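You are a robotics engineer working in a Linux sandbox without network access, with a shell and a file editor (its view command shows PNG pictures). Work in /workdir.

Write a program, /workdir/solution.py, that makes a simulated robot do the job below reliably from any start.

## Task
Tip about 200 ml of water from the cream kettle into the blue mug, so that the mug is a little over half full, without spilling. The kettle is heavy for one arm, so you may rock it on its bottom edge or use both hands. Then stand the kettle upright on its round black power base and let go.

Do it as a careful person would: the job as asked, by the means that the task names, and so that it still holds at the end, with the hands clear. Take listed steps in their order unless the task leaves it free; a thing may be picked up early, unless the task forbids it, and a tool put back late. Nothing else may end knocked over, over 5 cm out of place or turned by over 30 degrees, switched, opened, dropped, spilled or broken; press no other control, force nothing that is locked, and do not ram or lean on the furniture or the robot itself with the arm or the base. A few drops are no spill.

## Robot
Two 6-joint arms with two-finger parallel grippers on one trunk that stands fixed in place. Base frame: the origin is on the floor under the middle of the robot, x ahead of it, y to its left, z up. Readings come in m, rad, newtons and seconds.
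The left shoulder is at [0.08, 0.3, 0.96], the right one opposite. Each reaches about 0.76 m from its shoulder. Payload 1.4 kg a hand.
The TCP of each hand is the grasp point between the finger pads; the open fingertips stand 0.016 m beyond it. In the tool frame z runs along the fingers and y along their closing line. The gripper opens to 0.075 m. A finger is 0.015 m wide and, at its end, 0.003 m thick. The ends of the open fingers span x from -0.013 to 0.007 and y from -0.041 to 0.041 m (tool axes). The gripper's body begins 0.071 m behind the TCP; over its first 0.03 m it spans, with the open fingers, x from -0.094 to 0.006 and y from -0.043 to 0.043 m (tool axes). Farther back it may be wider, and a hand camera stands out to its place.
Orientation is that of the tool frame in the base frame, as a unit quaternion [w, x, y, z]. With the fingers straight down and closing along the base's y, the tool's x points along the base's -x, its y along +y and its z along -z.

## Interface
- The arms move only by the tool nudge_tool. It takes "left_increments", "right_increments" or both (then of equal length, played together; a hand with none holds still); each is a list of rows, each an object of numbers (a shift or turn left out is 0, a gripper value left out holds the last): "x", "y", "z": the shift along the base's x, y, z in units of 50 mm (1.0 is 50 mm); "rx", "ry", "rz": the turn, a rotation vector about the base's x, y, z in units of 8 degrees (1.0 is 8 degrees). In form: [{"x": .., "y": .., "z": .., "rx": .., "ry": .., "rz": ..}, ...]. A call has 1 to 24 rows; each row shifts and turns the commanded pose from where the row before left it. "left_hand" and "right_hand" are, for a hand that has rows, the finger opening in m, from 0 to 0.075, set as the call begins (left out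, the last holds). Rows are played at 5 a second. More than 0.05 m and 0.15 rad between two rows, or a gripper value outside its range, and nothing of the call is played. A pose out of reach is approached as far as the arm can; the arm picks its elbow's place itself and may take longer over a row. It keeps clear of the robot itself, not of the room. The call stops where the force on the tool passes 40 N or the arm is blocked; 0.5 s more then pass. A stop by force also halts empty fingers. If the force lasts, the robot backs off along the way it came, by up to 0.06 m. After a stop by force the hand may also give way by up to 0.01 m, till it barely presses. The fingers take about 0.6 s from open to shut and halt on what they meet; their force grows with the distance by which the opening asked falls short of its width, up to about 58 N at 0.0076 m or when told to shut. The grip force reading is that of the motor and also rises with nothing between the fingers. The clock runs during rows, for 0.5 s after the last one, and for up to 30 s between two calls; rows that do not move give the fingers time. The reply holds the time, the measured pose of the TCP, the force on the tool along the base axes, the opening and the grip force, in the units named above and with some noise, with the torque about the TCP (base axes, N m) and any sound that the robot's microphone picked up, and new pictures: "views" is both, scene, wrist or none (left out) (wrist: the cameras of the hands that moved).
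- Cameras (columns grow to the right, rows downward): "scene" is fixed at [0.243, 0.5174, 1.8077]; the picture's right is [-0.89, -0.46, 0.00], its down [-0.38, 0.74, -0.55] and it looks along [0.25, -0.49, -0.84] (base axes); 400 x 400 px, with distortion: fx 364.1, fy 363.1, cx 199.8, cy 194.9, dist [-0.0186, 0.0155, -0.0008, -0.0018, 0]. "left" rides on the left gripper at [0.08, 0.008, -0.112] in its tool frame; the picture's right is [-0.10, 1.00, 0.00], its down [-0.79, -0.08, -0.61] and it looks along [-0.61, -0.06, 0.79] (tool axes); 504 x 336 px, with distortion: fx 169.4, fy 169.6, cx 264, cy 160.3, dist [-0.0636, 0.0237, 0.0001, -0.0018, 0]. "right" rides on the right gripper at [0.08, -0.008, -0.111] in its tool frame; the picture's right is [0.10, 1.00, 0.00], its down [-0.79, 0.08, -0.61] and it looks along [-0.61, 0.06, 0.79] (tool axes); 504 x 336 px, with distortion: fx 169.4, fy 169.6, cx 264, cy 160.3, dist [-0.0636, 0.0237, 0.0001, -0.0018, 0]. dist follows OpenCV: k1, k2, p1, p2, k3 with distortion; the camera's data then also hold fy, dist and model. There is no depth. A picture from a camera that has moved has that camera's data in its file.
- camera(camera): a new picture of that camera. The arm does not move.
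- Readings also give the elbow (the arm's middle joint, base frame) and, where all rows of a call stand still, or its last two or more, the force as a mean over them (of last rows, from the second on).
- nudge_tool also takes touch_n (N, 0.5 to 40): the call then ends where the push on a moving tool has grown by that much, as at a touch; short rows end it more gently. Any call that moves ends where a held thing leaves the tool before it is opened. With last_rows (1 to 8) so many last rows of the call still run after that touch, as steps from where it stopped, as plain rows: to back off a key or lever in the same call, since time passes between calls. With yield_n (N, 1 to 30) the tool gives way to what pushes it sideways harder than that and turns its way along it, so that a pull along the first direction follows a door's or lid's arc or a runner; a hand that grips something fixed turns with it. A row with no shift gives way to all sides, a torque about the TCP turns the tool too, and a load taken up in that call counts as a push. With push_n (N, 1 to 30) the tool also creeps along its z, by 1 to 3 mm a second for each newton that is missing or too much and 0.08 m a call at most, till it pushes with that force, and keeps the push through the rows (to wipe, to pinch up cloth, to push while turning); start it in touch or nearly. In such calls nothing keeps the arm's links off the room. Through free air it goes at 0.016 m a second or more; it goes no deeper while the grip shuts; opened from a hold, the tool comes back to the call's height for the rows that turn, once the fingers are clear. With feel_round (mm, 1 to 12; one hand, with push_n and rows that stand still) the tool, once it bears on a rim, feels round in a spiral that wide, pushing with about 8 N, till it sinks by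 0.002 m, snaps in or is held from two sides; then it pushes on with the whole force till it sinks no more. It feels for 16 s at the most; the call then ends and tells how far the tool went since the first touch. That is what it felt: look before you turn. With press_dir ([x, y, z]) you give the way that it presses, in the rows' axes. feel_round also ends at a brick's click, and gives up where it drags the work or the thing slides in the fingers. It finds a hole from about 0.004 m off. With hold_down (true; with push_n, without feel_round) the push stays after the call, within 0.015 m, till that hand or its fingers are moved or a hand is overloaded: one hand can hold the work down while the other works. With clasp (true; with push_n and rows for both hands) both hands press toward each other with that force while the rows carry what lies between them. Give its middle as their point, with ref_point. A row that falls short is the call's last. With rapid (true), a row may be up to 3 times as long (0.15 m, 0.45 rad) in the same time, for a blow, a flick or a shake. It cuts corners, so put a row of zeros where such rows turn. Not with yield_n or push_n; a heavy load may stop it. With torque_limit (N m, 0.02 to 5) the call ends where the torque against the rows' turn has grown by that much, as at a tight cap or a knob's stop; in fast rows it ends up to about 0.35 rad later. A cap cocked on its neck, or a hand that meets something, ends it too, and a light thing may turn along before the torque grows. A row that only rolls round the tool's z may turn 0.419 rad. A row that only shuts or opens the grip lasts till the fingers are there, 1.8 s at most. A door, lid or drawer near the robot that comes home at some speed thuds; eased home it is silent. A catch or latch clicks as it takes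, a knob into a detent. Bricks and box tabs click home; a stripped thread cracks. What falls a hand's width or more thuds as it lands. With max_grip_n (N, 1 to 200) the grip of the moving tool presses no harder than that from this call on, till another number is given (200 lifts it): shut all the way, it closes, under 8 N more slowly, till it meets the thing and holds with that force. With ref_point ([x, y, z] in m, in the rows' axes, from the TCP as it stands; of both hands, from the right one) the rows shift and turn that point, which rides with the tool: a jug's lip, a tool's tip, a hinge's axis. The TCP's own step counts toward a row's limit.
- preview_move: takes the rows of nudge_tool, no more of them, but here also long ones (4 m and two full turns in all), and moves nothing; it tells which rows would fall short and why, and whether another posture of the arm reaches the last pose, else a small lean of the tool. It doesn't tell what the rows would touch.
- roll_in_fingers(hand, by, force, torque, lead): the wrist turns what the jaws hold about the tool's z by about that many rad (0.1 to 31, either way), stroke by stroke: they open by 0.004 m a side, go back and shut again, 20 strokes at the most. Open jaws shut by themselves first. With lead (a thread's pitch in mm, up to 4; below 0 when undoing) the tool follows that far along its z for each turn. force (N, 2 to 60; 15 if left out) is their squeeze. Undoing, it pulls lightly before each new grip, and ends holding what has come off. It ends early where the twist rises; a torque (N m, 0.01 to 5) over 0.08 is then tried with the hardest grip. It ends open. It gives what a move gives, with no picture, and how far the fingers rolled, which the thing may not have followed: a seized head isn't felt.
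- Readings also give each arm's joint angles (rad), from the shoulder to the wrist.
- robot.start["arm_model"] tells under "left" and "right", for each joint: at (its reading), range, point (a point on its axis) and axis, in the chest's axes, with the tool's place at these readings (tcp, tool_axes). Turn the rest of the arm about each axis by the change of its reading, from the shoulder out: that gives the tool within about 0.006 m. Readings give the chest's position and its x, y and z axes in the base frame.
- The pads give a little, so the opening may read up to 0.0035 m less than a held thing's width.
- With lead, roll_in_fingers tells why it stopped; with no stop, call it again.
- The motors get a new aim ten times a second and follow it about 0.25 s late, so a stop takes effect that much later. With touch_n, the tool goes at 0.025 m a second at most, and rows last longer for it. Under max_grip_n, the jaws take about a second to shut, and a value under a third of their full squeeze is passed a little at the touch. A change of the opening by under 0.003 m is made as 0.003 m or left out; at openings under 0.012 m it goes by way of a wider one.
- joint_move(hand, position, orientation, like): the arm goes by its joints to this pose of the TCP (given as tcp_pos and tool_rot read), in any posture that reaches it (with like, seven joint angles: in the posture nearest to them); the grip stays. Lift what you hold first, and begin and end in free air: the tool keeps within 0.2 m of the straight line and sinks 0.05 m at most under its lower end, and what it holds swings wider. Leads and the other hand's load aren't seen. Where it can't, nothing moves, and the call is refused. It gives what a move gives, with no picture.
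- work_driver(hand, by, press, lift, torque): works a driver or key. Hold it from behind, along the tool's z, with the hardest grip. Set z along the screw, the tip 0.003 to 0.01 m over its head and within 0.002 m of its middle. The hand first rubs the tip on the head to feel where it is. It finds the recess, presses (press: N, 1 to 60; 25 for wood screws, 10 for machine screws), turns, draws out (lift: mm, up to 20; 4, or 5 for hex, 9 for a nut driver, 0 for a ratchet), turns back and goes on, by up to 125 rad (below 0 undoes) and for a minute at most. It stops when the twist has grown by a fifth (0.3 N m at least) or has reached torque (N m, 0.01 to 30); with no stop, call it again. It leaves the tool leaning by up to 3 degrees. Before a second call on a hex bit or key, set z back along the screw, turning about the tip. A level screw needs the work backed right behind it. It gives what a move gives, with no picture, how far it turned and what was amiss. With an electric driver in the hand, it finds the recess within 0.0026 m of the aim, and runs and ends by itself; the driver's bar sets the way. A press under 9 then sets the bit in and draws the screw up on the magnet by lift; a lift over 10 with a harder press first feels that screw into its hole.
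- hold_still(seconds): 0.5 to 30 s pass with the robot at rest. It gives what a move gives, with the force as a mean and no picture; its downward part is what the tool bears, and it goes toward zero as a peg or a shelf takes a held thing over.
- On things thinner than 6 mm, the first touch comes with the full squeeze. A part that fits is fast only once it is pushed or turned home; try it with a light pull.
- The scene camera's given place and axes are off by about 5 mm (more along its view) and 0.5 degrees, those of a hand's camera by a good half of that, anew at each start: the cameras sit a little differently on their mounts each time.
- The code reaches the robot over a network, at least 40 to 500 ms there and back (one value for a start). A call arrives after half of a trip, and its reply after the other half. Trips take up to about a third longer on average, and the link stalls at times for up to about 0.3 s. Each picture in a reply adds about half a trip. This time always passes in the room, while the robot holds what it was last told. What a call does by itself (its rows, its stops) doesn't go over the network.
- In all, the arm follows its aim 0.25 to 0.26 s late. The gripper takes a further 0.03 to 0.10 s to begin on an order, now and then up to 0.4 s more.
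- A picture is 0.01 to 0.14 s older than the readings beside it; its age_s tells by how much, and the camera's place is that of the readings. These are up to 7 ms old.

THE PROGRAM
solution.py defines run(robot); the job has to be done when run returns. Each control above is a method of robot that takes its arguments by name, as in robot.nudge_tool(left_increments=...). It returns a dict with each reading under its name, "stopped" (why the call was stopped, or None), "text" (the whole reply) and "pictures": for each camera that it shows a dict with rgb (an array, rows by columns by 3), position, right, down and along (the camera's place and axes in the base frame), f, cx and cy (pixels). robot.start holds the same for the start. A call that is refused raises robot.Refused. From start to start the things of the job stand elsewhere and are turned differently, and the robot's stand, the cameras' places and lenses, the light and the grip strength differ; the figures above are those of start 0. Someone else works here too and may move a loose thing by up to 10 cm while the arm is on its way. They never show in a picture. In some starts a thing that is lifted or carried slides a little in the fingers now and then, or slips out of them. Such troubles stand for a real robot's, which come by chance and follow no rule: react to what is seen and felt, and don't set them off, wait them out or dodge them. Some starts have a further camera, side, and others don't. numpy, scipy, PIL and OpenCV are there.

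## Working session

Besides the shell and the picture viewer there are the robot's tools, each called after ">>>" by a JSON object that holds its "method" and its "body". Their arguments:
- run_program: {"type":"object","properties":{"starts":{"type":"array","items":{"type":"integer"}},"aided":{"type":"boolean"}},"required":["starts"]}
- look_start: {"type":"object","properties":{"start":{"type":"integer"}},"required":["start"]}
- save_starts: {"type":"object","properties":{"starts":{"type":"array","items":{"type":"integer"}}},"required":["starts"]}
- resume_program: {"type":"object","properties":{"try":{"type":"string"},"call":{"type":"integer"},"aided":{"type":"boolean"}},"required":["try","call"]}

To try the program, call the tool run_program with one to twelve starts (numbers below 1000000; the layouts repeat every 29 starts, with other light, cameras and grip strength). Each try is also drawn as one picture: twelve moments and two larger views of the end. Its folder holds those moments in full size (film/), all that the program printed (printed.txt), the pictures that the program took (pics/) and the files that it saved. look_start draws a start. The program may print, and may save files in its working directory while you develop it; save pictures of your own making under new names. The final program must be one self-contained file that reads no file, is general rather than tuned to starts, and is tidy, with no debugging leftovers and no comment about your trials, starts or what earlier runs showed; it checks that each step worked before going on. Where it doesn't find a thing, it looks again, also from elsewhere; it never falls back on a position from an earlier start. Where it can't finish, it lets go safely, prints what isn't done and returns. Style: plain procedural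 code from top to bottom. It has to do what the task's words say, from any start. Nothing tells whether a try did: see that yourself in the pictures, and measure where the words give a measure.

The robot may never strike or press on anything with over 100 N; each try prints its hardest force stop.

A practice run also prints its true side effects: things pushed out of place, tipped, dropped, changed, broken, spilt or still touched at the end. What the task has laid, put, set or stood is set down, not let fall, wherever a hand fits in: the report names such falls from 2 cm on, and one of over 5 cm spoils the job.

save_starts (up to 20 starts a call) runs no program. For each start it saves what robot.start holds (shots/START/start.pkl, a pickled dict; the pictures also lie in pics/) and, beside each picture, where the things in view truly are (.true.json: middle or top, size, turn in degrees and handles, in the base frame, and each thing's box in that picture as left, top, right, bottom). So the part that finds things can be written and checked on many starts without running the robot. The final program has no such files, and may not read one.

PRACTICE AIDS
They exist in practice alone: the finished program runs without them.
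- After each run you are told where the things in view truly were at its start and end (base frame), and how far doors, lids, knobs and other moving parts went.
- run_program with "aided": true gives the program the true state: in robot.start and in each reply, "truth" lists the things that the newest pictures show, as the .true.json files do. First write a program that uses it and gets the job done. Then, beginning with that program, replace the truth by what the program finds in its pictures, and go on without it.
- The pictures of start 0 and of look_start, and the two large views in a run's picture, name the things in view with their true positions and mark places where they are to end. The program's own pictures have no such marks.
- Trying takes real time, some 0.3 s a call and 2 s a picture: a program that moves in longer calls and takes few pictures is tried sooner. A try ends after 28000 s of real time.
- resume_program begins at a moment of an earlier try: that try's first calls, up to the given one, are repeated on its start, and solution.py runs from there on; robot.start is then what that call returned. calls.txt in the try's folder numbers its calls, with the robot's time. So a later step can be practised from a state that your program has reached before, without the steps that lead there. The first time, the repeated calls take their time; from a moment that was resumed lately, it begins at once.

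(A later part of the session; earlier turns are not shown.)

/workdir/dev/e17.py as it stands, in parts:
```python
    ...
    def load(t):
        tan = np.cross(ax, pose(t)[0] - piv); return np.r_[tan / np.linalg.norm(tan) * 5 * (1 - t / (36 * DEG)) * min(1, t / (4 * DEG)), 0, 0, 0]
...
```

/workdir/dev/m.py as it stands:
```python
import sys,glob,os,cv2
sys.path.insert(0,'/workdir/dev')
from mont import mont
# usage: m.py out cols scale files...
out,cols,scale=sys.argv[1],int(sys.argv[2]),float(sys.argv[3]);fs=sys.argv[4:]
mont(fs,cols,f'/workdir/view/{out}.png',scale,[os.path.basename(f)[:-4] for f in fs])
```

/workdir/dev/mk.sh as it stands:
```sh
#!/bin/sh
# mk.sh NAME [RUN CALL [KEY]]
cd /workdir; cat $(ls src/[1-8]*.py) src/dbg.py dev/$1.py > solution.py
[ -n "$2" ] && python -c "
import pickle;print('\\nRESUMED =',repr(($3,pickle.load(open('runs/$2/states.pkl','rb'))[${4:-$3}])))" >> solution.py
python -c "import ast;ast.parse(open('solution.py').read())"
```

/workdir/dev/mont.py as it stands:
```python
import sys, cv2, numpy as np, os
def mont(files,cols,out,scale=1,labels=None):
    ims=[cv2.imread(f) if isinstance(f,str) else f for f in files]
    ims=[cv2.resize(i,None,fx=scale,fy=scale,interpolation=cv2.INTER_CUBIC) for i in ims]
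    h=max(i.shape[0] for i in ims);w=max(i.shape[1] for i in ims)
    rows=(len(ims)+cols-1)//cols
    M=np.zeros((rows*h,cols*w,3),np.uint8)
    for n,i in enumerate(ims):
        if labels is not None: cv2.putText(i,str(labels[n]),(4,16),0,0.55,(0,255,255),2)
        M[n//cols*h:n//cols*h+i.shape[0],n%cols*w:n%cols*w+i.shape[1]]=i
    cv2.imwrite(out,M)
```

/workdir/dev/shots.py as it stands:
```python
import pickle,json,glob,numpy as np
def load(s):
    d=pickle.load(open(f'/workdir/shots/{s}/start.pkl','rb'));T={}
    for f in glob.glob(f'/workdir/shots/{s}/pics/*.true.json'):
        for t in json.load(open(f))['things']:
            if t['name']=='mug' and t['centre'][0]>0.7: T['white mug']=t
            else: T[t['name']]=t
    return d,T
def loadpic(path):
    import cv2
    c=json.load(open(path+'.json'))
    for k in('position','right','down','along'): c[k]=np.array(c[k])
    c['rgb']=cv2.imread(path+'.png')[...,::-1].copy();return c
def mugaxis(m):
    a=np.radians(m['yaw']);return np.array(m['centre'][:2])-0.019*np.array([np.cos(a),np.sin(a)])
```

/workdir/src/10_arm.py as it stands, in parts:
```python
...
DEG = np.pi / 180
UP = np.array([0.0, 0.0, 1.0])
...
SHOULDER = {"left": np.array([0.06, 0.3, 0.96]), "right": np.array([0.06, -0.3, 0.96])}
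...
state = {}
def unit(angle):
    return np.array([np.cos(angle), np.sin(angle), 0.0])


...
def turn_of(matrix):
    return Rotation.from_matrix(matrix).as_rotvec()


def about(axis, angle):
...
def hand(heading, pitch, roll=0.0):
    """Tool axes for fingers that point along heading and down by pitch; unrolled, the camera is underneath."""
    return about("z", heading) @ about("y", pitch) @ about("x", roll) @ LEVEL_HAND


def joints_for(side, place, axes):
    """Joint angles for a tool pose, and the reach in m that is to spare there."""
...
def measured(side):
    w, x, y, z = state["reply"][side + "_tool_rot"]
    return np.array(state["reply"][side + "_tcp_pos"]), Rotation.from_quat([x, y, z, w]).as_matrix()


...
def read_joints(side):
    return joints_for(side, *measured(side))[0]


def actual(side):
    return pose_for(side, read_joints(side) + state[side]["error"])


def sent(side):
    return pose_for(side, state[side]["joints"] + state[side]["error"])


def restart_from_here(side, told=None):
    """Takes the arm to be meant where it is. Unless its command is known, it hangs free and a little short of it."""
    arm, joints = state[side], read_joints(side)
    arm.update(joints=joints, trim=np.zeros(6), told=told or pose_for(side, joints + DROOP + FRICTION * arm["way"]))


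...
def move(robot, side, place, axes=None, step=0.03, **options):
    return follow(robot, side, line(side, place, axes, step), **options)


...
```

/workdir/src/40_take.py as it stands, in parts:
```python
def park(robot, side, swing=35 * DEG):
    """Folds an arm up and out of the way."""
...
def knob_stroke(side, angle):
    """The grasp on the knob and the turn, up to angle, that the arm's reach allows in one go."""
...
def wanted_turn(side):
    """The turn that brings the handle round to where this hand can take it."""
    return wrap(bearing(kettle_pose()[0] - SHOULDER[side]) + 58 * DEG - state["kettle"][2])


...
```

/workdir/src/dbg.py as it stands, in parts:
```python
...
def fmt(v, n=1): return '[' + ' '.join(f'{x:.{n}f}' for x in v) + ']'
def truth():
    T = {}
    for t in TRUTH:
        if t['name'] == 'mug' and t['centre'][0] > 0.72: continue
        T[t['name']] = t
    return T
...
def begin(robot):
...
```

>>> {"method": "run_program", "body": {"starts": [1,17], "aided": true}}

```text
start 1: the program ran to its end; ended at 173 s after 108 calls; force stops 7, the hardest at 40 N; side effects: none; picture: runs/039_start1/film.png
truly, at the start (base frame, m): kettle middle [0.794, 0.068, 0.974], turned -45.0 degrees; mug middle [0.438, -0.121, 0.907], turned 21.0 degrees; kettle base middle [0.772, 0.091, 0.871], turned -45.0 degrees; ukulele middle [0.779, -0.41, 0.894], turned -137.0 degrees; cleaning sponge middle [0.587, -0.007, 0.875]; plug middle [0.511, 0.61, 0.886], turned -45.0 degrees; tap head middle [0.585, 0.514, 1.009], turned to 0.0 degrees (shut 0.0, open 85.0); ukulele a string middle [0.757, -0.412, 0.929], slid to -0.0 (shut 0.0, open 0.003); ukulele e string middle [0.765, -0.404, 0.929], slid to -0.0 (shut 0.0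, open 0.003); ukulele c string middle [0.774, -0.397, 0.929], slid to -0.0 (shut 0.0, open 0.003); ukulele g string middle [0.782, -0.389, 0.929], slid to -0.0 (shut 0.0, open 0.003); picks drawer middle [0.748, -0.242, 0.66], slid to 0.0 (shut 0.0, open 0.35); bench tuner middle [0.82, -0.24, 0.87], turned -45.0 degrees; kettle switch middle [0.743, -0.017, 0.898], turned to 0.0 degrees (shut 0.0, open 14.0)
truly, at the end (base frame, m): kettle middle [0.742, 0.063, 0.974], turned -132.0 degrees; mug middle [0.438, -0.121, 0.907], turned 21.0 degrees; kettle base middle [0.767, 0.088, 0.871], turned -58.0 degrees; kettle lid middle [0.761, 0.083, 1.075], turned to -0.0 degrees (shut 0.0, open 82.0); cleaning sponge middle [0.587, -0.007, 0.875]; metronome run knob middle [0.829, -0.161, 0.896], turned to 0.0 degrees (shut 0.0, open 90.0); metronome rod middle [0.863, -0.169, 0.99], turned to -0.0 degrees (shut -30.0, open 30.0); metronome middle [0.889, -0.143, 0.965], turned -45.0 degrees; metronome tempo knob middle [0.871, -0.204, 0.896], turned to 135.0 degrees (shut 0.0, open 270.0); bench tuner middle [0.82, -0.24, 0.87], turned -45.0 degrees; ukulele middle [0.779, -0.41, 0.894], turned -137.0 degrees; mug middle [0.997, 0.078, 0.907], turned 15.0 degrees; bench tuner power key middle [0.856, -0.27, 0.882], slid to -0.0 (shut 0.0, open 0.002); string packet middle [0.916, 0.166, 1.304], turned -45.0 degrees; string packet middle [0.916, 0.166, 1.312], turned -46.0 degrees; string packet middle [0.916, 0.166, 1.32], turned -47.0 degrees
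truly, parts that move: tap head turns from 0 (shut) to 85 (open) degrees: 0 at the start, 0 to 0 on the way, 0 at the end; ukulele a string slides from 0 (shut) to 3 (open) mm: -0 at the start, -0 to -0 on the way, -0 at the end; ukulele e string slides from 0 (shut) to 3 (open) mm: -0 at the start, -0 to -0 on the way, -0 at the end; ukulele c string slides from 0 (shut) to 3 (open) mm: -0 at the start, -0 to -0 on the way, -0 at the end; ukulele g string slides from 0 (shut) to 3 (open) mm: -0 at the start, -0 to -0 on the way, -0 at the end; picks drawer slides from 0 (shut) to 350 (open) mm: 0 at the start, 0 to 0 on the way, 0 at the end; kettle switch turns from 0 (shut) to 14 (open) degrees: 0 at the start, 0 to 0 on the way, 0 at the end; kettle lid turns from 0 (shut) to 82 (open) degrees: -0 at the start, -0 to 3.7 on the way, -0 at the end
pped in row 2 (left hand): the force on the tool passed its limit at 40 N (the readings are from after the stop); the commanded pose is now the measured one
  fit4 standing_ scq0.78/1.00 le[0.3 1.4 0.8 3.9 -0.3 0.1]q0.79/0.92 d[1 1 -6 1 1] err[-11 -6]1
face -40 #47 t73 e[0 0 0] r[0 0 0] w59.9 lag9 K[0.765 0.086] y-100 t0 B[0.768 0.089] y-56
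  fit5 standing_ scq0.77/0.95 le[0.4 1.3 0.8 4.1 -0.1 0.4]q0.68/0.69 d[-1 -1 -0 0 0] err[-12 -6]1
knob #58 t91 e[1 3 -1] r[-0 -0 1] w22.9 lag7 K[0.765 0.085] y-100 t0 B[0.768 0.089] y-56
The left arm was stopped: stopped in row 15 (left hand): the force on the tool passed its limit at 40 N (the readings are from after the stop); the commanded pose is now the measured one
turned #59 t94 e[0 0 0] r[0 0 0] w22.9 lag0 K[0.762 0.088] y-131 t0 B[0.767 0.088] y-57
The left arm was stopped: stopped in row 1 (left hand): the force on the tool passed its limit at 40 N (the readings are from after the stop); the commanded pose is now the measured one
  fit6 standing_ scq0.74/1.00 le[0.4 1.3 0.7 4.2 -0.3 0.1]q0.83/0.91 d[1 2 -4 2 1] err[-10 -5]-0
face -8 #66 t104 e[0 0 0] r[0 0 0] w59.9 lag9 K[0.762 0.088] y-131 t0 B[0.767 0.088] y-57
  fit7 standing_ scq0.74/0.97 le[0.5 1.3 0.7 4.0 -0.0 0.1]q0.78/0.64 d[-1 -0 -3 1 0] err[-11 -5]-0
knob #77 t122 e[1 -1 29] r[-2 -6 -0] w0.0 lag37 K[0.763 0.088] y-131 t0 B[0.767 0.088] y-57
  fit8 standing_ scq0.75/1.00 le[0.4 1.3 0.7 4.3 -0.4 0.0]q0.80/1.00 d[1 2 2 2 1] err[-11 -3]-0
face -8 #84 t132 e[0 0 0] r[0 0 0] w60.3 lag9 K[0.763 0.088] y-131 t0 B[0.767 0.088] y-57
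  fit9 standing_ scq0.74/0.97 le[0.5 1.2 0.7 4.2 -0.0 0.2]q0.80/0.63 d[-1 -2 -2 1 0] err[-11 -4]-0
The left arm was stopped: stopped in row 2 (left hand): the force on the tool passed its limit at 40 N (the readings are from after the stop); the commanded pose is now the measured one
knob #93 t152 e[-1 4 6] r[-0 -1 1] w22.2 lag18 K[0.763 0.087] y-131 t0 B[0.767 0.088] y-57
turned #94 t153 e[-5 2 75] r[-4 -11 0] w21.8 lag82 K[0.757 0.087] y-133 t2 B[0.767 0.088] y-58
  fit10 standing_ scq0.75/1.00 le[0.5 1.2 0.7 4.3 -0.3 -0.0]q0.85/0.89 d[1 1 -1 1 1] err[-11 -3]0
face -7 #101 t164 e[0 0 0] r[0 0 0] w59.9 lag9 K[0.763 0.086] y-132 t0 B[0.767 0.088] y-58
  fit11 standing_ scq0.75/1.00 le[0.6 1.3 0.6 4.1 -0.1 0.3]q0.82/0.73 d[-3 -1 2 0 1] err[-14 -4]0
  fit12 standing_ le[0.6 1.5 0.4 4.1 -0.0 0.5]q0.38/0.49 d[-3 1 -12 0 0] err[-16 -4]-1
False 0
end #108 t173 e[-1 -0 -1] r[0 -0 -0] w50.0 lag6 K[0.763 0.086] y-132 t0 B[0.767 0.088] y-58

start 17: the program ran to its end; ended at 53 s after 38 calls; force stops 0; side effects: kettle is still touched; picture: runs/039_start17/film.png
truly, at the start (base frame, m): kettle middle [0.76, -0.063, 0.974], turned -90.0 degrees; mug middle [0.447, -0.028, 0.907], turned 145.0 degrees; kettle base middle [0.76, -0.032, 0.871], turned -90.0 degrees; ukulele a string middle [0.394, -0.377, 0.929], slid to -0.0 (shut 0.0, open 0.003); ukulele e string middle [0.405, -0.377, 0.929], slid to -0.0 (shut 0.0, open 0.003); ukulele a peg middle [0.362, -0.577, 0.898], turned to 0.0 degrees (shut -180.0, open 180.0); ukulele c string middle [0.417, -0.378, 0.929], slid to -0.0 (shut 0.0, open 0.003); ukulele g string middle [0.428, -0.378, 0.929], slid to -0.0 (shut 0.0, open 0.003); ukulele e peg middle [0.36, -0.613, 0.898], turned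 to 0.0 degrees (shut -180.0, open 180.0); ukulele g peg middle [0.446, -0.58, 0.898], turned to -0.0 degrees (shut -180.0, open 180.0); ukulele c peg middle [0.445, -0.616, 0.898], turned to -0.0 degrees (shut -180.0, open 180.0); ukulele middle [0.41, -0.391, 0.894], turned 178.0 degrees; foam windscreen middle [0.54, -0.58, 0.889]; hand microphone middle [0.39, -0.779, 0.884], turned 95.0 degrees; bench tuner power key middle [0.564, -0.346, 0.882], slid to -0.0 (shut 0.0, open 0.002); bench tuner middle [0.56, -0.3, 0.87], turned -90.0 degrees
truly, at the end (base frame, m): kettle middle [0.758, -0.068, 0.974], turned -100.0 degrees; mug middle [0.447, -0.028, 0.907], turned 145.0 degrees; kettle base middle [0.76, -0.032, 0.872], turned -90.0 degrees; kettle lid middle [0.763, -0.042, 1.075], turned to -0.0 degrees (shut 0.0, open 82.0); metronome rod middle [0.641, -0.28, 0.99], turned to -0.0 degrees (shut -30.0, open 30.0); metronome middle [0.678, -0.28, 0.965], turned -90.0 degrees; kettle switch middle [0.658, -0.075, 0.899], turned to 0.0 degrees (shut 0.0, open 14.0); metronome run knob middle [0.622, -0.25, 0.896], turned to 0.0 degrees (shut 0.0, open 90.0); mug middle [0.91, -0.2, 0.907], turned -30.0 degrees; metronome tempo knob middle [0.622, -0.31, 0.896], turned to 135.0 degrees (shut 0.0, open 270.0); bench tuner middle [0.56, -0.3, 0.87], turned -90.0 degrees; bench tuner power key middle [0.564, -0.346, 0.882], slid to -0.0 (shut 0.0, open 0.002); cleaning sponge middle [0.56, 0.03, 0.875]; parts scale pan middle [0.74, -0.46, 0.887], slid to 0.0 (shut 0.0, open 0.002); parts scale middle [0.71, -0.46, 0.871], turned -90.0 degrees; string packet middle [0.915, -0.21, 1.304], turned -88.0 degrees
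truly, parts that move: ukulele a string slides from 0 (shut) to 3 (open) mm: -0 at the start, -0 to -0 on the way, -0 at the end; ukulele e string slides from 0 (shut) to 3 (open) mm: -0 at the start, -0 to -0 on the way, -0 at the end; ukulele a peg turns from -180 (shut) to 180 (open) degrees: 0 at the start, 0 to 0 on the way, 0 at the end; ukulele c string slides from 0 (shut) to 3 (open) mm: -0 at the start, -0 to -0 on the way, -0 at the end; ukulele g string slides from 0 (shut) to 3 (open) mm: -0 at the start, -0 to -0 on the way, -0 at the end; ukulele e peg turns from -180 (shut) to 180 (open) degrees: 0 at the start, 0 to 0 on the way, 0 at the end; ukulele g peg turns from -180 (shut) to 180 (open) degrees: -0 at the start, -0 to -0 on the way, -0 at the end; ukulele c peg turns from -180 (shut) to 180 (open) degrees: -0 at the start, -0 to -0 on the way, -0 at the end
right [ 0.76  -0.013  1.552  0.     0.001] [ 0.459 -0.015  2.516]
  fit0 standing_ scq0.76/1.00 ri[0.5 0.4 0.1 -0.8 1.7 1.4]q0.87/0.88 d[1 -5 4 -0 0] err[1 13]-1
face -9 #7 t10 e[0 0 0] r[0 0 0] w60.0 lag8 K[0.760 -0.032] y-90 t0 B[0.760 -0.032] y-90
  fit1 standing_ scq0.76/1.00 ri[0.4 0.4 0.1 -0.8 1.6 1.4]q0.83/0.63 d[0 -1 1 -0 0] err[1 12]-1
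knob #18 t26 e[-3 0 2] r[-0 -1 0] w23.1 lag10 K[0.760 -0.033] y-90 t0 B[0.760 -0.032] y-90
turned #19 t28 e[-2 -4 1] r[-1 -1 -0] w23.0 lag21 K[0.762 -0.037] y-99 t0 B[0.760 -0.032] y-90
  fit2 standing_ scq0.76/1.00 ri[0.5 0.4 0.2 -0.8 1.5 1.4]q0.89/0.91 d[0 -2 2 -0 1] err[1 11]-0
face -1 #26 t39 e[0 0 0] r[0 0 0] w60.0 lag8 K[0.762 -0.037] y-99 t0 B[0.760 -0.032] y-90
  fit3 standing_ scq0.76/1.00 ri[0.4 0.4 0.2 -0.8 1.4 1.3]q0.84/0.76 d[-0 -1 -0 -0 1] err[0 11]-0
  fit4 standing_ ri[0.3 0.5 -0.0 -0.8 1.2 1.0]q0.75/0.49 d[-3 -0 6 0 0] err[-2 10]-0
handle #37 t53 e[-0 -1 -0] r[-2 0 0] w23.0 lag7 K[0.763 -0.037] y-100 t1 B[0.760 -0.032] y-90
  fit5 kettle_in ri[0.3 0.5 -0.0 -0.8 1.2 1.0]q0.79/0.37 d[-1 -0 -1 12 -22 -17]
True [-0.123 -0.001  0.141]
end #38 t53 e[-0 -1 -0] r[-2 0 0] w23.0 lag7 K[0.763 -0.037] y-100 t1 B[0.760 -0.032] y-90
```

```bash
cd /workdir && head -14 runs/039_start1/printed.txt | cut -c1-150; sed -n 14,32p runs/039_start1/calls.txt | cut -c1-200; python - <<'E'
exec(open('/workdir/dev/vis.py').read())
S=pickle.load(open('runs/039_start1/states.pkl','rb'))
for n in list(range(12,31))+list(range(72,78))+list(range(88,95)):
    s=pickle.loads(S[n]); r=s['reply']; state['reply']=r
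    j=np.array(r['left_joint angles']); t=s['left']['told']
    print(n,r['clock'],'j',(read_joints('left')/DEG).round(1),'want',(s['left']['joints']/DEG).round(1),'F',r['left_force'],'spare %.0f'%(1000*joints_for('left',*t)[1]),'OOR' if 'out of reach' in r['text'] else '','STOP' if r['stopped'] else '')
E
```

```text
left [ 0.77   0.089  2.36  -0.    -0.   ] [ 0.421 -0.131  0.382]
  fit0 standing_ scq0.85/1.00 le[0.3 1.5 0.9 3.0 0.1 -0.6]q0.92/0.94 d[-2 -1 1 1 0] err[-4 -2]0
face -94 #9 t13 e[0 0 0] r[0 0 0] w59.9 lag8 K[0.772 0.090] y-45 t0 B[0.772 0.091] y-45
  fit1 standing_ scq0.85/0.97 le[0.4 1.5 0.9 3.5 0.2 0.2]q0.84/0.68 d[-3 -3 9 -0 -0] err[-7 -5]1
knob #20 t31 e[0 4 -1] r[1 -0 1] w22.9 lag7 K[0.772 0.090] y-45 t0 B[0.772 0.091] y-45
The left arm was stopped: stopped in row 13 (left hand): the force on the tool passed its limit at 40 N (the readings are from after the stop); the co
turned #21 t34 e[0 0 0] r[0 0 0] w22.9 lag0 K[0.769 0.092] y-72 t0 B[0.774 0.094] y-51 lid3.2
The left arm was stopped: stopped in row 2 (left hand): the force on the tool passed its limit at 40 N (the readings are from after the stop); the com
  fit2 standing_ scq0.84/1.00 le[0.3 1.5 0.9 3.6 -0.2 0.0]q0.84/0.91 d[-1 1 4 1 1] err[-9 -5]1
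face -67 #28 t44 e[0 0 0] r[0 0 0] w59.9 lag9 K[0.770 0.092] y-73 t0 B[0.774 0.094] y-51
  fit3 standing_ scq0.83/0.97 le[0.3 1.4 0.8 3.7 -0.2 0.5]q0.73/0.71 d[-3 -1 9 1 -0] err[-12 -6]2
knob #39 t60 e[3 4 -1] r[-0 -1 1] w22.9 lag4 K[0.770 0.092] y-73 t0 B[0.774 0.094] y-51
The left arm was stopped: stopped in row 13 (left hand): the force on the tool passed its limit at 40 N (the readings are from after the stop); the co
turned #40 t64 e[0 0 0] r[0 0 0] w22.9 lag0 K[0.764 0.086] y-100 t0 B[0.768 0.089] y-56
14 21.5 s nudge_tool
15 22.6 s nudge_tool
16 23.6 s nudge_tool
17 24.7 s nudge_tool
18 25.8 s nudge_tool
19 27.1 s nudge_tool
20 30.6 s nudge_tool
21 34.4 s nudge_tool
22 35.7 s nudge_tool
23 37.0 s nudge_tool
24 38.4 s nudge_tool
25 39.9 s nudge_tool
26 43.7 s nudge_tool
27 43.9 s camera
28 44.7 s camera
29 46.9 s nudge_tool
30 47.1 s camera
31 47.9 s camera
32 49.7 s nudge_tool
12 17.1 j [-27.1  34.2  42.8  37.3  25.  -13.3] want [-27.1  34.4  42.5  37.7  25.1 -13.3] F [-6.9, 3.7, -5.3] spare 15  
13 19.8 j [-23.6  39.6  58.3 -10.   22.8  -0.9] want [-23.4  40.3  56.8  -9.8  22.3  -1.5] F [-7.8, 1.7, -1.8] spare 37  
14 21.5 j [-21.7  55.   31.4  -3.6  20.2  -0.9] want [-21.5  59.5  26.1   1.6  20.3  -1.4] F [-12.6, 5.7, -1.5] spare 3  
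15 22.6 j [-21.6  56.4  28.8  -5.   20.1  -1.8] want [-21.5  59.5  26.1   1.6  20.3  -1.4] F [-6.2, 1.7, 1.1] spare 2  
16 23.6 j [-21.6  57.3  30.   -1.8  20.   -1.5] want [-21.5  59.5  26.1   1.6  20.3  -1.4] F [-18.3, 6.7, -4.6] spare 2  
17 24.7 j [-21.5  57.5  32.1  -1.8  20.1  -1.5] want [-21.5  59.5  26.1   1.6  20.3  -1.4] F [-31.9, 11.0, -11.6] spare 2  
18 25.8 j [-21.5  57.6  32.   -1.7  20.2  -1.4] want [-21.5  59.5  26.1   1.6  20.3  -1.4] F [-31.8, 10.6, -11.5] spare 2  
19 27.1 j [-21.6  58.   32.3  -2.   20.7  -0.8] want [-21.5  58.   31.   -1.7  20.3  -1.4] F [14.3, -5.5, 2.8] spare 5  
20 30.6 j [-21.4  57.2  33.1  -3.6  21.4  -0.7] want [-21.5  58.   31.   -1.7  20.3  -1.4] F [5.9, -3.0, 1.9] spare 5  
21 34.4 j [-11.8  58.6  30.2  -8.1 -19.4   2.3] want [-11.8  62.9  21.5   2.9 -21.3   0.9] F [9.7, -2.6, -0.5] spare 1  STOP
22 35.7 j [-11.8  58.6  31.8  -7.6 -19.7   2.6] want [-11.8  58.6  30.2  -8.1 -19.4   2.3] F [-12.6, 1.1, -7.7] spare 5  
23 37.0 j [-11.8  59.6  31.7  -7.1 -20.1   2.4] want [-11.8  58.6  30.2  -8.1 -19.4   2.3] F [15.1, -2.9, 3.0] spare 5  STOP
24 38.4 j [-10.7  47.2  48.1 -12.  -21.1   2.7] want [-10.7  47.9  47.8 -11.5 -21.2   2.4] F [15.0, -2.7, 3.5] spare 23  
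25 39.9 j [ -6.6  24.2  82.2 -24.8 -25.3   2.6] want [ -6.7  25.   83.  -23.8 -25.2   2.5] F [9.9, -1.0, 3.6] spare 92  
26 43.7 j [-17.3   7.2  67.7  51.4  -0.    0.3] want [-17.3   8.3  70.4  50.3  -0.2  -0.2] F [-4.5, 2.1, -7.3] spare 60  
27 43.7 j [-17.3   7.2  67.7  51.4  -0.    0.3] want [-17.3   7.2  67.7  51.4  -0.    0.3] F [-4.5, 2.1, -7.3] spare 55  
28 43.7 j [-17.3   7.2  67.7  51.4  -0.    0.3] want [-17.3   7.2  67.7  51.4  -0.    0.3] F [-4.5, 2.1, -7.3] spare 55  
29 46.9 j [-24.8  30.8  49.3  32.9  19.7 -10.7] want [-24.9  30.2  49.8  32.9  20.1 -10.7] F [-6.5, 3.9, -5.1] spare 24  
30 46.9 j [-24.8  30.8  49.3  32.9  19.7 -10.7] want [-24.9  30.2  49.8  32.9  20.1 -10.7] F [-6.5, 3.9, -5.1] spare 24  
72 112.5 j [-18.3  55.5  26.   -4.6   5.   -1.2] want [-18.2  60.3  23.4   5.3   5.3  -0.6] F [-11.3, 2.1, 3.4] spare 1  
73 113.5 j [-18.3  56.3  30.4  -4.2   4.9  -1.2] want [-18.2  60.3  23.4   5.3   5.3  -0.6] F [-34.7, 11.0, -10.2] spare 1  
74 115.1 j [-18.4  57.8  30.   -3.3   5.2  -1.2] want [-18.2  60.3  23.4   5.3   5.3  -0.6] F [10.8, -2.7, 2.3] spare 1  
75 116.4 j [-18.3  56.8  32.1  -4.2   5.   -0.7] want [-18.2  60.3  23.4   5.3   5.3  -0.6] F [5.6, -1.5, -1.4] spare 1  
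76 117.7 j [-18.2  56.6  32.5  -5.9   5.   -0.6] want [-18.2  58.2  29.4   1.4   5.3  -0.6] F [13.5, -4.3, 3.7] spare 4  
77 121.5 j [-18.2  55.5  34.2  -7.    5.3  -0.5] want [-18.2  58.2  29.4   1.4   5.3  -0.6] F [0.1, -0.8, -1.1] spare 4  
88 137.9 j [-18.5  39.6  56.5  -6.9   5.7  -0.8] want [-18.6  39.4  56.8  -7.3   5.7  -0.7] F [-1.5, 0.8, 1.9] spare 35  
89 139.7 j [-18.2  57.9  23.2   1.5   5.1  -0.6] want [-18.1  61.   22.2   5.7   5.2  -0.6] F [-5.9, 0.7, 1.6] spare 1  
90 140.9 j [-18.3  54.5  26.1  -7.6   4.9  -1.9] want [-18.1  61.   22.2   5.7   5.2  -0.6] F [-20.3, 5.5, -7.3] spare 1  STOP
91 146.8 j [-17.9  51.6  54.3 -33.5   4.4  -1.8] want [-17.9  52.5  55.6 -35.1   4.4  -2. ] F [1.7, -0.7, 1.9] spare 35  
92 148.3 j [-17.9  51.9  56.6 -36.6   4.4  -1.9] want [-17.9  52.5  55.6 -35.1   4.4  -2. ] F [0.6, 0.2, 2.1] spare 35  
93 151.6 j [-17.8  52.   56.6 -37.    4.9  -1.5] want [-17.9  52.5  55.6 -35.1   4.4  -2. ] F [-1.6, 0.7, 1.3] spare 35  
94 153.4 j [-15.8  54.9  29.9  -7.7  -4.8  -0.2] want [-15.9  60.   26.    2.9  -5.1   0.3] F [-12.7, 4.3, -1.1] spare 3  
```

```bash
cd /workdir && cat > dev/e25.py <<'E'
def run(robot):
    robot = begin(robot); side = 'right'; park(robot, side); h = -45 * DEG
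    for pit in (-7, 3):
      for sp in (40, 25, 15, 10, 7, 5, 3, 1, -3, 7, 15):
        R = hand(h, pit * DEG); r = 0.6
        while joints_for(side, np.r_[SHOULDER[side][:2], 1.091] + r * unit(h), R)[1] > sp / 1000: r += 0.0005
        p = np.r_[SHOULDER[side][:2], 1.091] + r * unit(h)
        a, A = state[side]['told']; n = int(max(np.linalg.norm(p - a) / 0.02, np.linalg.norm(turn_of(R @ A.T)) / 0.1)) + 2
        row = dict(zip(("x", "y", "z", "rx", "ry", "rz"), (np.r_[(p - a) / 0.05, turn_of(R @ A.T) / (8 * DEG)] / n).tolist()))
        for k in range(0, n, 20): state['reply'] = robot.nudge_tool(right_increments=[row] * min(20, n - k) + [{}] * 2)
        state[side]['told'] = (p, R); m, M = measured(side); rep = state['reply']
        print(pit, sp, f'r={r:.3f}', 'e', fmt(about('z', -h) @ (m - p) * 1000, 0), 'r', fmt(about('z', -h) @ turn_of(M @ R.T) / DEG), fmt(np.array(rep['right_joint angles'])[[1, 3, 4]] / DEG), fmt(joints_for(side, p, R)[0][1:4] / DEG), f"F{np.linalg.norm(rep['right_force']):.0f}", 'OOR' if 'out of reach' in rep['text'] else '', rep['stopped'] and 'STOP')
        if rep['stopped']: restart_from_here(side, told=measured(side))
E
sh dev/mk.sh e25
```

```text
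(no output)
```

>>> {"method": "run_program", "body": {"starts": [1]}}

```text
start 1: the program ran to its end; ended at 42 s after 25 calls; force stops 0; side effects: none; picture: runs/040_start1/film.png
truly, at the start (base frame, m): kettle middle [0.794, 0.068, 0.974], turned -45.0 degrees; mug middle [0.438, -0.121, 0.907], turned 21.0 degrees; kettle base middle [0.772, 0.091, 0.871], turned -45.0 degrees; ukulele middle [0.779, -0.41, 0.894], turned -137.0 degrees; cleaning sponge middle [0.587, -0.007, 0.875]; plug middle [0.511, 0.61, 0.886], turned -45.0 degrees; tap head middle [0.585, 0.514, 1.009], turned to 0.0 degrees (shut 0.0, open 85.0); ukulele a string middle [0.757, -0.412, 0.929], slid to -0.0 (shut 0.0, open 0.003); ukulele e string middle [0.765, -0.404, 0.929], slid to -0.0 (shut 0.0, open 0.003); ukulele c string middle [0.774, -0.397, 0.929], slid to -0.0 (shut 0.0, open 0.003); ukulele g string middle [0.782, -0.389, 0.929], slid to -0.0 (shut 0.0, open 0.003); picks drawer middle [0.748, -0.242, 0.66], slid to 0.0 (shut 0.0, open 0.35); bench tuner middle [0.82, -0.24, 0.87], turned -45.0 degrees; kettle switch middle [0.743, -0.017, 0.898], turned to 0.0 degrees (shut 0.0, open 14.0)
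truly, at the end (base frame, m): kettle middle [0.794, 0.068, 0.974], turned -45.0 degrees; mug middle [0.438, -0.121, 0.907], turned 21.0 degrees; kettle base middle [0.772, 0.091, 0.871], turned -45.0 degrees; plug middle [0.511, 0.61, 0.886], turned -45.0 degrees; tap head middle [0.585, 0.514, 1.009], turned to 0.0 degrees (shut 0.0, open 85.0); cleaning sponge middle [0.587, -0.007, 0.875]
truly, parts that move: tap head turns from 0 (shut) to 85 (open) degrees: 0 at the start, 0 to 0 on the way, 0 at the end; ukulele a string slides from 0 (shut) to 3 (open) mm: -0 at the start, -0 to -0 on the way, -0 at the end; ukulele e string slides from 0 (shut) to 3 (open) mm: -0 at the start, -0 to -0 on the way, -0 at the end; ukulele c string slides from 0 (shut) to 3 (open) mm: -0 at the start, -0 to -0 on the way, -0 at the end; ukulele g string slides from 0 (shut) to 3 (open) mm: -0 at the start, -0 to -0 on the way, -0 at the end; picks drawer slides from 0 (shut) to 350 (open) mm: 0 at the start, 0 to 0 on the way, 0 at the end; kettle switch turns from 0 (shut) to 14 (open) degrees: 0 at the start, 0 to 0 on the way, 0 at the end; ukulele a peg turns from -180 (shut) to 180 (open) degrees: 0 at the start, 0 to 0 on the way, 0 at the end
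-7 40 r=0.717 e [-3 3 2] r [-0.3 0.3 0.5] [49.2 60.0 -25.9] [50.1 59.2 -26.2] F9  None
-7 25 r=0.733 e [-3 3 6] r [-0.2 -0.7 0.3] [54.4 50.4 -22.5] [55.4 49.4 -21.8] F9  None
-7 15 r=0.744 e [-2 2 7] r [-0.2 -0.5 0.3] [58.7 42.3 -18.6] [59.8 41.2 -17.9] F12  None
-7 10 r=0.749 e [-2 2 7] r [-0.2 -0.7 0.3] [61.5 36.9 -16.0] [62.3 36.2 -15.6] F8  None
-7 7 r=0.752 e [-2 2 8] r [-0.2 -0.7 0.2] [63.6 32.6 -13.9] [64.5 32.0 -13.5] F10  None
-7 5 r=0.754 e [-2 2 7] r [-0.2 -0.7 0.2] [64.9 30.2 -12.9] [66.0 29.1 -12.1] F9  None
-7 3 r=0.756 e [-2 2 8] r [-0.2 -0.7 0.2] [66.9 26.3 -10.9] [67.8 25.5 -10.3] F7  None
-7 1 r=0.758 e [-2 2 8] r [-0.2 -0.7 0.2] [68.9 22.2 -8.8] [69.8 21.6 -8.4] F6  None
-7 -3 r=0.762 e [-5 2 8] r [-0.1 -0.8 0.2] [71.5 17.1 -6.4] [69.9 21.6 -8.5] F3  None
-7 7 r=0.752 e [-1 2 -15] r [-0.1 1.5 0.1] [63.8 35.5 -14.7] [64.5 32.0 -13.5] F10  None
-7 15 r=0.744 e [-1 2 -14] r [-0.1 1.3 0.2] [59.7 43.2 -18.5] [59.8 41.2 -17.9] F10  None
3 40 r=0.696 e [-0 0 -8] r [-0.0 0.4 0.1] [44.8 60.3 -11.7] [44.8 58.9 -10.7] F10  None
3 25 r=0.712 e [-5 1 9] r [0.0 -1.0 0.1] [48.2 51.8 -8.0] [50.1 49.4 -6.6] F9  None
3 15 r=0.723 e [-5 0 5] r [0.0 -0.5 0.1] [52.6 44.3 -4.5] [54.7 41.1 -2.8] F9  None
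3 10 r=0.728 e [-4 0 6] r [0.1 -0.6 0.1] [55.2 39.5 -2.3] [57.5 35.8 -0.3] F10  None
3 7 r=0.731 e [-5 0 7] r [-0.1 -0.7 0.1] [56.7 36.4 -0.7] [59.3 32.3 1.3] F10  None
3 5 r=0.733 e [-5 1 6] r [-0.0 -0.6 0.2] [58.0 34.1 0.3] [60.8 29.5 2.7] F10  None
3 3 r=0.736 e [-4 0 7] r [-0.0 -0.6 0.2] [59.7 30.6 2.0] [63.0 25.2 4.8] F8  None
3 1 r=0.738 e [-5 1 6] r [-0.0 -0.6 0.2] [61.2 27.9 3.3] [64.9 21.6 6.6] F9  None
3 -3 r=0.742 e [-5 0 7] r [-0.1 -0.7 0.1] [65.3 19.6 7.4] [65.0 21.6 6.4] F4  None
3 7 r=0.731 e [-2 0 -14] r [0.0 1.4 0.1] [58.6 35.6 0.3] [59.3 32.3 1.3] F9  None
3 15 r=0.723 e [-1 0 -13] r [0.0 1.4 0.1] [54.7 42.8 -3.1] [54.7 41.1 -2.8] F11  None
```

```bash
cd /workdir && python - <<'E'
exec(open('/workdir/dev/vis.py').read())
S=pickle.load(open('runs/039_start1/states.pkl','rb'))
for n in list(range(12,22))+list(range(88,96)):
    s=pickle.loads(S[n]); r=s['reply']; state['reply']=r; state['left']=s['left']
    print(n,r['left_tcp_pos'],'told',s['left']['told'][0].round(3),'act',actual('left')[0].round(3),'sent',sent('left')[0].round(3),(np.array(r['left_joint angles'])[[1,3,4]]/DEG).round(1),r['left_grip_width'],r['left_moment'])
E
ls runs/039_start1/film; python dev/m.py a 3 0.8 runs/039_start1/film/0[2-3]* runs/039_start1/film/1[01]*
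```

```text
12 [0.6084, 0.088, 1.159] told [0.613 0.084 1.156] act [0.607 0.092 1.128] sent [0.606 0.092 1.126] [34.3 42.6 37.4] 0.0599 [0.0, -0.02, -0.01]
13 [0.6979, 0.0908, 1.1539] told [0.705 0.09  1.147] act [0.7   0.095 1.115] sent [0.704 0.094 1.119] [39.6 58.2 -9.9] 0.0599 [-0.07, -0.06, 0.05]
14 [0.7418, 0.0897, 1.1718] told [0.753 0.09  1.134] act [0.747 0.094 1.132] sent [0.753 0.094 1.099] [55.2 31.  -3.5] 0.0599 [-0.06, 0.04, -0.02]
15 [0.7441, 0.0892, 1.1833] told [0.756 0.09  1.122] act [0.75  0.093 1.143] sent [0.753 0.094 1.099] [56.4 28.8 -5. ] 0.0599 [-0.1, -0.1, 0.07]
16 [0.748, 0.088, 1.1476] told [0.756 0.092 1.122] act [0.752 0.093 1.107] sent [0.753 0.094 1.099] [57.6 29.5 -1.6] 0.0599 [-0.11, -0.15, -0.01]
17 [0.7498, 0.0881, 1.1284] told [0.756 0.094 1.122] act [0.752 0.093 1.088] sent [0.753 0.094 1.099] [57.8 31.4 -1.4] 0.0599 [-0.13, -0.12, 0.01]
18 [0.7498, 0.0883, 1.1285] told [0.756 0.095 1.122] act [0.752 0.093 1.088] sent [0.753 0.094 1.099] [57.8 31.4 -1.4] 0.0599 [-0.06, -0.06, 0.01]
19 [0.7514, 0.0894, 1.121] told [0.754 0.096 1.125] act [0.753 0.095 1.081] sent [0.753 0.094 1.091] [58.2 32.  -1.8] 0.0599 [0.03, 0.09, -0.04]
20 [0.7509, 0.0934, 1.1303] told [0.754 0.096 1.125] act [0.754 0.098 1.09 ] sent [0.753 0.094 1.091] [57.3 32.9 -3.4] 0.0229 [0.01, -0.01, 0.0]
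21 [0.7581, 0.0988, 1.1569] told [0.759 0.092 1.113] act [0.764 0.103 1.116] sent [0.76  0.099 1.091] [58.6 30.1 -8. ] 0.0229 [0.05, -0.15, 0.17]
88 [0.7085, 0.0998, 1.1567] told [0.712 0.1   1.157] act [0.71  0.106 1.12 ] sent [0.709 0.105 1.121] [39.7 56.2 -6.7] 0.0603 [-0.03, 0.15, 0.01]
89 [0.7482, 0.0882, 1.1844] told [0.759 0.088 1.131] act [0.753 0.094 1.146] sent [0.758 0.094 1.099] [57.9 23.3  1.4] 0.0603 [-0.06, 0.0, 0.05]
90 [0.7372, 0.0891, 1.2405] told [0.762 0.089 1.111] act [0.747 0.093 1.203] sent [0.758 0.094 1.099] [54.7 25.8 -7.5] 0.0603 [-0.05, -0.01, -0.08]
91 [0.7494, 0.0889, 1.1461] told [0.755 0.09  1.118] act [0.756 0.094 1.108] sent [0.758 0.094 1.091] [ 51.6  54.3 -33.7] 0.0603 [-0.01, 0.09, 0.04]
92 [0.7496, 0.0891, 1.1348] told [0.755 0.09  1.118] act [0.756 0.094 1.096] sent [0.758 0.094 1.091] [ 52.   56.5 -36.7] 0.0603 [0.05, 0.08, 0.05]
93 [0.7505, 0.0926, 1.1354] told [0.755 0.09  1.118] act [0.757 0.097 1.097] sent [0.758 0.094 1.091] [ 52.   56.6 -37. ] 0.0222 [0.0, 0.09, 0.08]
94 [0.7471, 0.0905, 1.2044] told [0.758 0.08  1.124] act [0.754 0.095 1.166] sent [0.759 0.093 1.091] [55.1 29.4 -7.4] 0.0218 [-0.19, -0.11, 0.15]
95 [0.7595, 0.0898, 1.1478] told [0.75  0.091 1.199] act [0.763 0.096 1.109] sent [0.754 0.095 1.166] [57.4 32.4 -6.5] 0.0218 [0.1, -0.09, 0.14]
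00_0s.png
01_9s.png
02_23s.png
03_44s.png
04_53s.png
05_73s.png
06_91s.png
07_104s.png
08_122s.png
09_135s.png
10_164s.png
11_173s.png
```

```bash
cd /workdir && cat > dev/e26.py <<'E'
def show(tag):
    r = state['reply']; print(tag, r['clock'], r['left_tcp_pos'], fmt(state['left']['told'][0], 3), fmt(np.array(r['left_joint angles'])[[1, 3, 4]] / DEG), fmt(joints_for('left', *state['left']['told'])[0][1:4] / DEG), r['left_force'], 'OOR' if 'out of reach' in r['text'] else '', [v.get('now') for k, v in truth().items() if k == 'kettle lid'])
def run(robot):
    robot = begin(robot); side = 'left'
    place, axes, angle = knob_stroke(side, wanted_turn(side)); show('0')
    move(robot, side, place + 0.008 * UP, step=0.012); show('1'); print(state['reply']['text'][:300])
    for k in range(5):
        state['reply'] = robot.hold_still(seconds=0.5); show('h')
    for c in ('scene', 'side', 'left'): robot.camera(camera=c)
E
sh dev/mk.sh e26 039_start1 13
```

```text
(no output)
```

>>> {"method": "resume_program", "body": {"try": "039_start1", "call": 13, "aided": true}}

```text
start 1: the program ran to its end; ended at 28 s after 9 calls; force stops 0; side effects: none; picture: runs/041_start1/film.png
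truly, at the start (base frame, m): kettle middle [0.794, 0.068, 0.974], turned -45.0 degrees; mug middle [0.438, -0.121, 0.907], turned 21.0 degrees; kettle base middle [0.772, 0.091, 0.871], turned -45.0 degrees; ukulele middle [0.779, -0.41, 0.894], turned -137.0 degrees; cleaning sponge middle [0.587, -0.007, 0.875]; plug middle [0.511, 0.61, 0.886], turned -45.0 degrees; tap head middle [0.585, 0.514, 1.009], turned to 0.0 degrees (shut 0.0, open 85.0); ukulele a string middle [0.757, -0.412, 0.929], slid to -0.0 (shut 0.0, open 0.003); ukulele e string middle [0.765, -0.404, 0.929], slid to -0.0 (shut 0.0, open 0.003); ukulele c string middle [0.774, -0.397, 0.929], slid to -0.0 (shut 0.0, open 0.003); ukulele g string middle [0.782, -0.389, 0.929], slid to -0.0 (shut 0.0, open 0.003); picks drawer middle [0.748, -0.242, 0.66], slid to 0.0 (shut 0.0, open 0.35); bench tuner middle [0.82, -0.24, 0.87], turned -45.0 degrees; kettle switch middle [0.743, -0.017, 0.898], turned to 0.0 degrees (shut 0.0, open 14.0)
truly, at the end (base frame, m): kettle middle [0.794, 0.068, 0.974], turned -45.0 degrees; mug middle [0.438, -0.121, 0.907], turned 21.0 degrees; kettle base middle [0.772, 0.091, 0.871], turned -45.0 degrees; kettle lid middle [0.775, 0.088, 1.075], turned to -0.0 degrees (shut 0.0, open 82.0); kettle switch middle [0.743, -0.017, 0.898], turned to 0.0 degrees (shut 0.0, open 14.0); string packet middle [0.916, 0.166, 1.304], turned -45.0 degrees; string packet middle [0.916, 0.166, 1.312], turned -46.0 degrees; string packet middle [0.916, 0.166, 1.32], turned -47.0 degrees; cleaning sponge middle [0.587, -0.007, 0.875]; metronome rod middle [0.863, -0.169, 0.99], turned to -0.0 degrees (shut -30.0, open 30.0); mug middle [0.997, 0.078, 0.907], turned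 15.0 degrees; string packet middle [1.008, 0.074, 1.304], turned -43.0 degrees; metronome middle [0.889, -0.143, 0.965], turned -45.0 degrees; string packet middle [1.008, 0.074, 1.312], turned -46.0 degrees; string packet middle [1.008, 0.074, 1.32], turned -46.0 degrees; string packet middle [1.008, 0.074, 1.328], turned -45.0 degrees
truly, parts that move: tap head turns from 0 (shut) to 85 (open) degrees: 0 at the start, 0 to 0 on the way, 0 at the end; ukulele a string slides from 0 (shut) to 3 (open) mm: -0 at the start, -0 to -0 on the way, -0 at the end; ukulele e string slides from 0 (shut) to 3 (open) mm: -0 at the start, -0 to -0 on the way, -0 at the end; ukulele c string slides from 0 (shut) to 3 (open) mm: -0 at the start, -0 to -0 on the way, -0 at the end; ukulele g string slides from 0 (shut) to 3 (open) mm: -0 at the start, -0 to -0 on the way, -0 at the end; picks drawer slides from 0 (shut) to 350 (open) mm: 0 at the start, 0 to 0 on the way, 0 at the end; kettle switch turns from 0 (shut) to 14 (open) degrees: 0 at the start, 0 to 0 on the way, 0 at the end; kettle lid turns from 0 (shut) to 82 (open) degrees: -0 at the start, -0 to -0 on the way, -0 at the end
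0 19.8 [0.6979, 0.0908, 1.1539] [0.705 0.090 1.147] [39.6 58.2 -9.9] [41.3 57.2 -10.7] [-7.8, 1.7, -1.8]  [-0.0]
1 21.5 [0.7417, 0.0895, 1.1718] [0.753 0.090 1.134] [55.6 30.1 -2.6] [60.5 25.3 1.5] [-3.5, 0.9, 0.3]  [-0.0]
clock: 21.5
left_tcp_pos: [0.7417, 0.0895, 1.1718]
left_tool_rot: [0.745, -0.011, 0.666, -0.031]
left_force: [-3.5, 0.9, 0.3]
left_moment: [-0.1, 0.0, -0.07]
left_grip_width: 0.0599
left_gripper_force: 0.3
left_joint angles: [0.379, 0.97, 0.0, 0.525, -0.045, 1.922, 0.016]
left_elbow: [0.2811, 0.212,
h 22.7 [0.744, 0.0891, 1.1654] [0.753 0.090 1.134] [55.8 30.8 -3.3] [60.5 25.3 1.5] [-14.3, 5.0, -2.8]  [-0.0]
h 23.9 [0.7454, 0.0886, 1.1463] [0.753 0.090 1.134] [56.6 30.8 -0.8] [60.5 25.3 1.5] [-13.3, 4.8, -3.1]  [-0.0]
h 25.1 [0.7455, 0.0887, 1.1464] [0.753 0.090 1.134] [56.6 30.8 -0.8] [60.5 25.3 1.5] [-13.0, 5.5, -3.5]  [-0.0]
h 26.2 [0.7455, 0.0888, 1.1464] [0.753 0.090 1.134] [56.6 30.8 -0.8] [60.5 25.3 1.5] [-12.5, 5.4, -2.7]  [-0.0]
h 27.4 [0.7456, 0.0889, 1.1464] [0.753 0.090 1.134] [56.6 30.7 -0.8] [60.5 25.3 1.5] [-12.3, 4.4, -2.8]  [-0.0]
```

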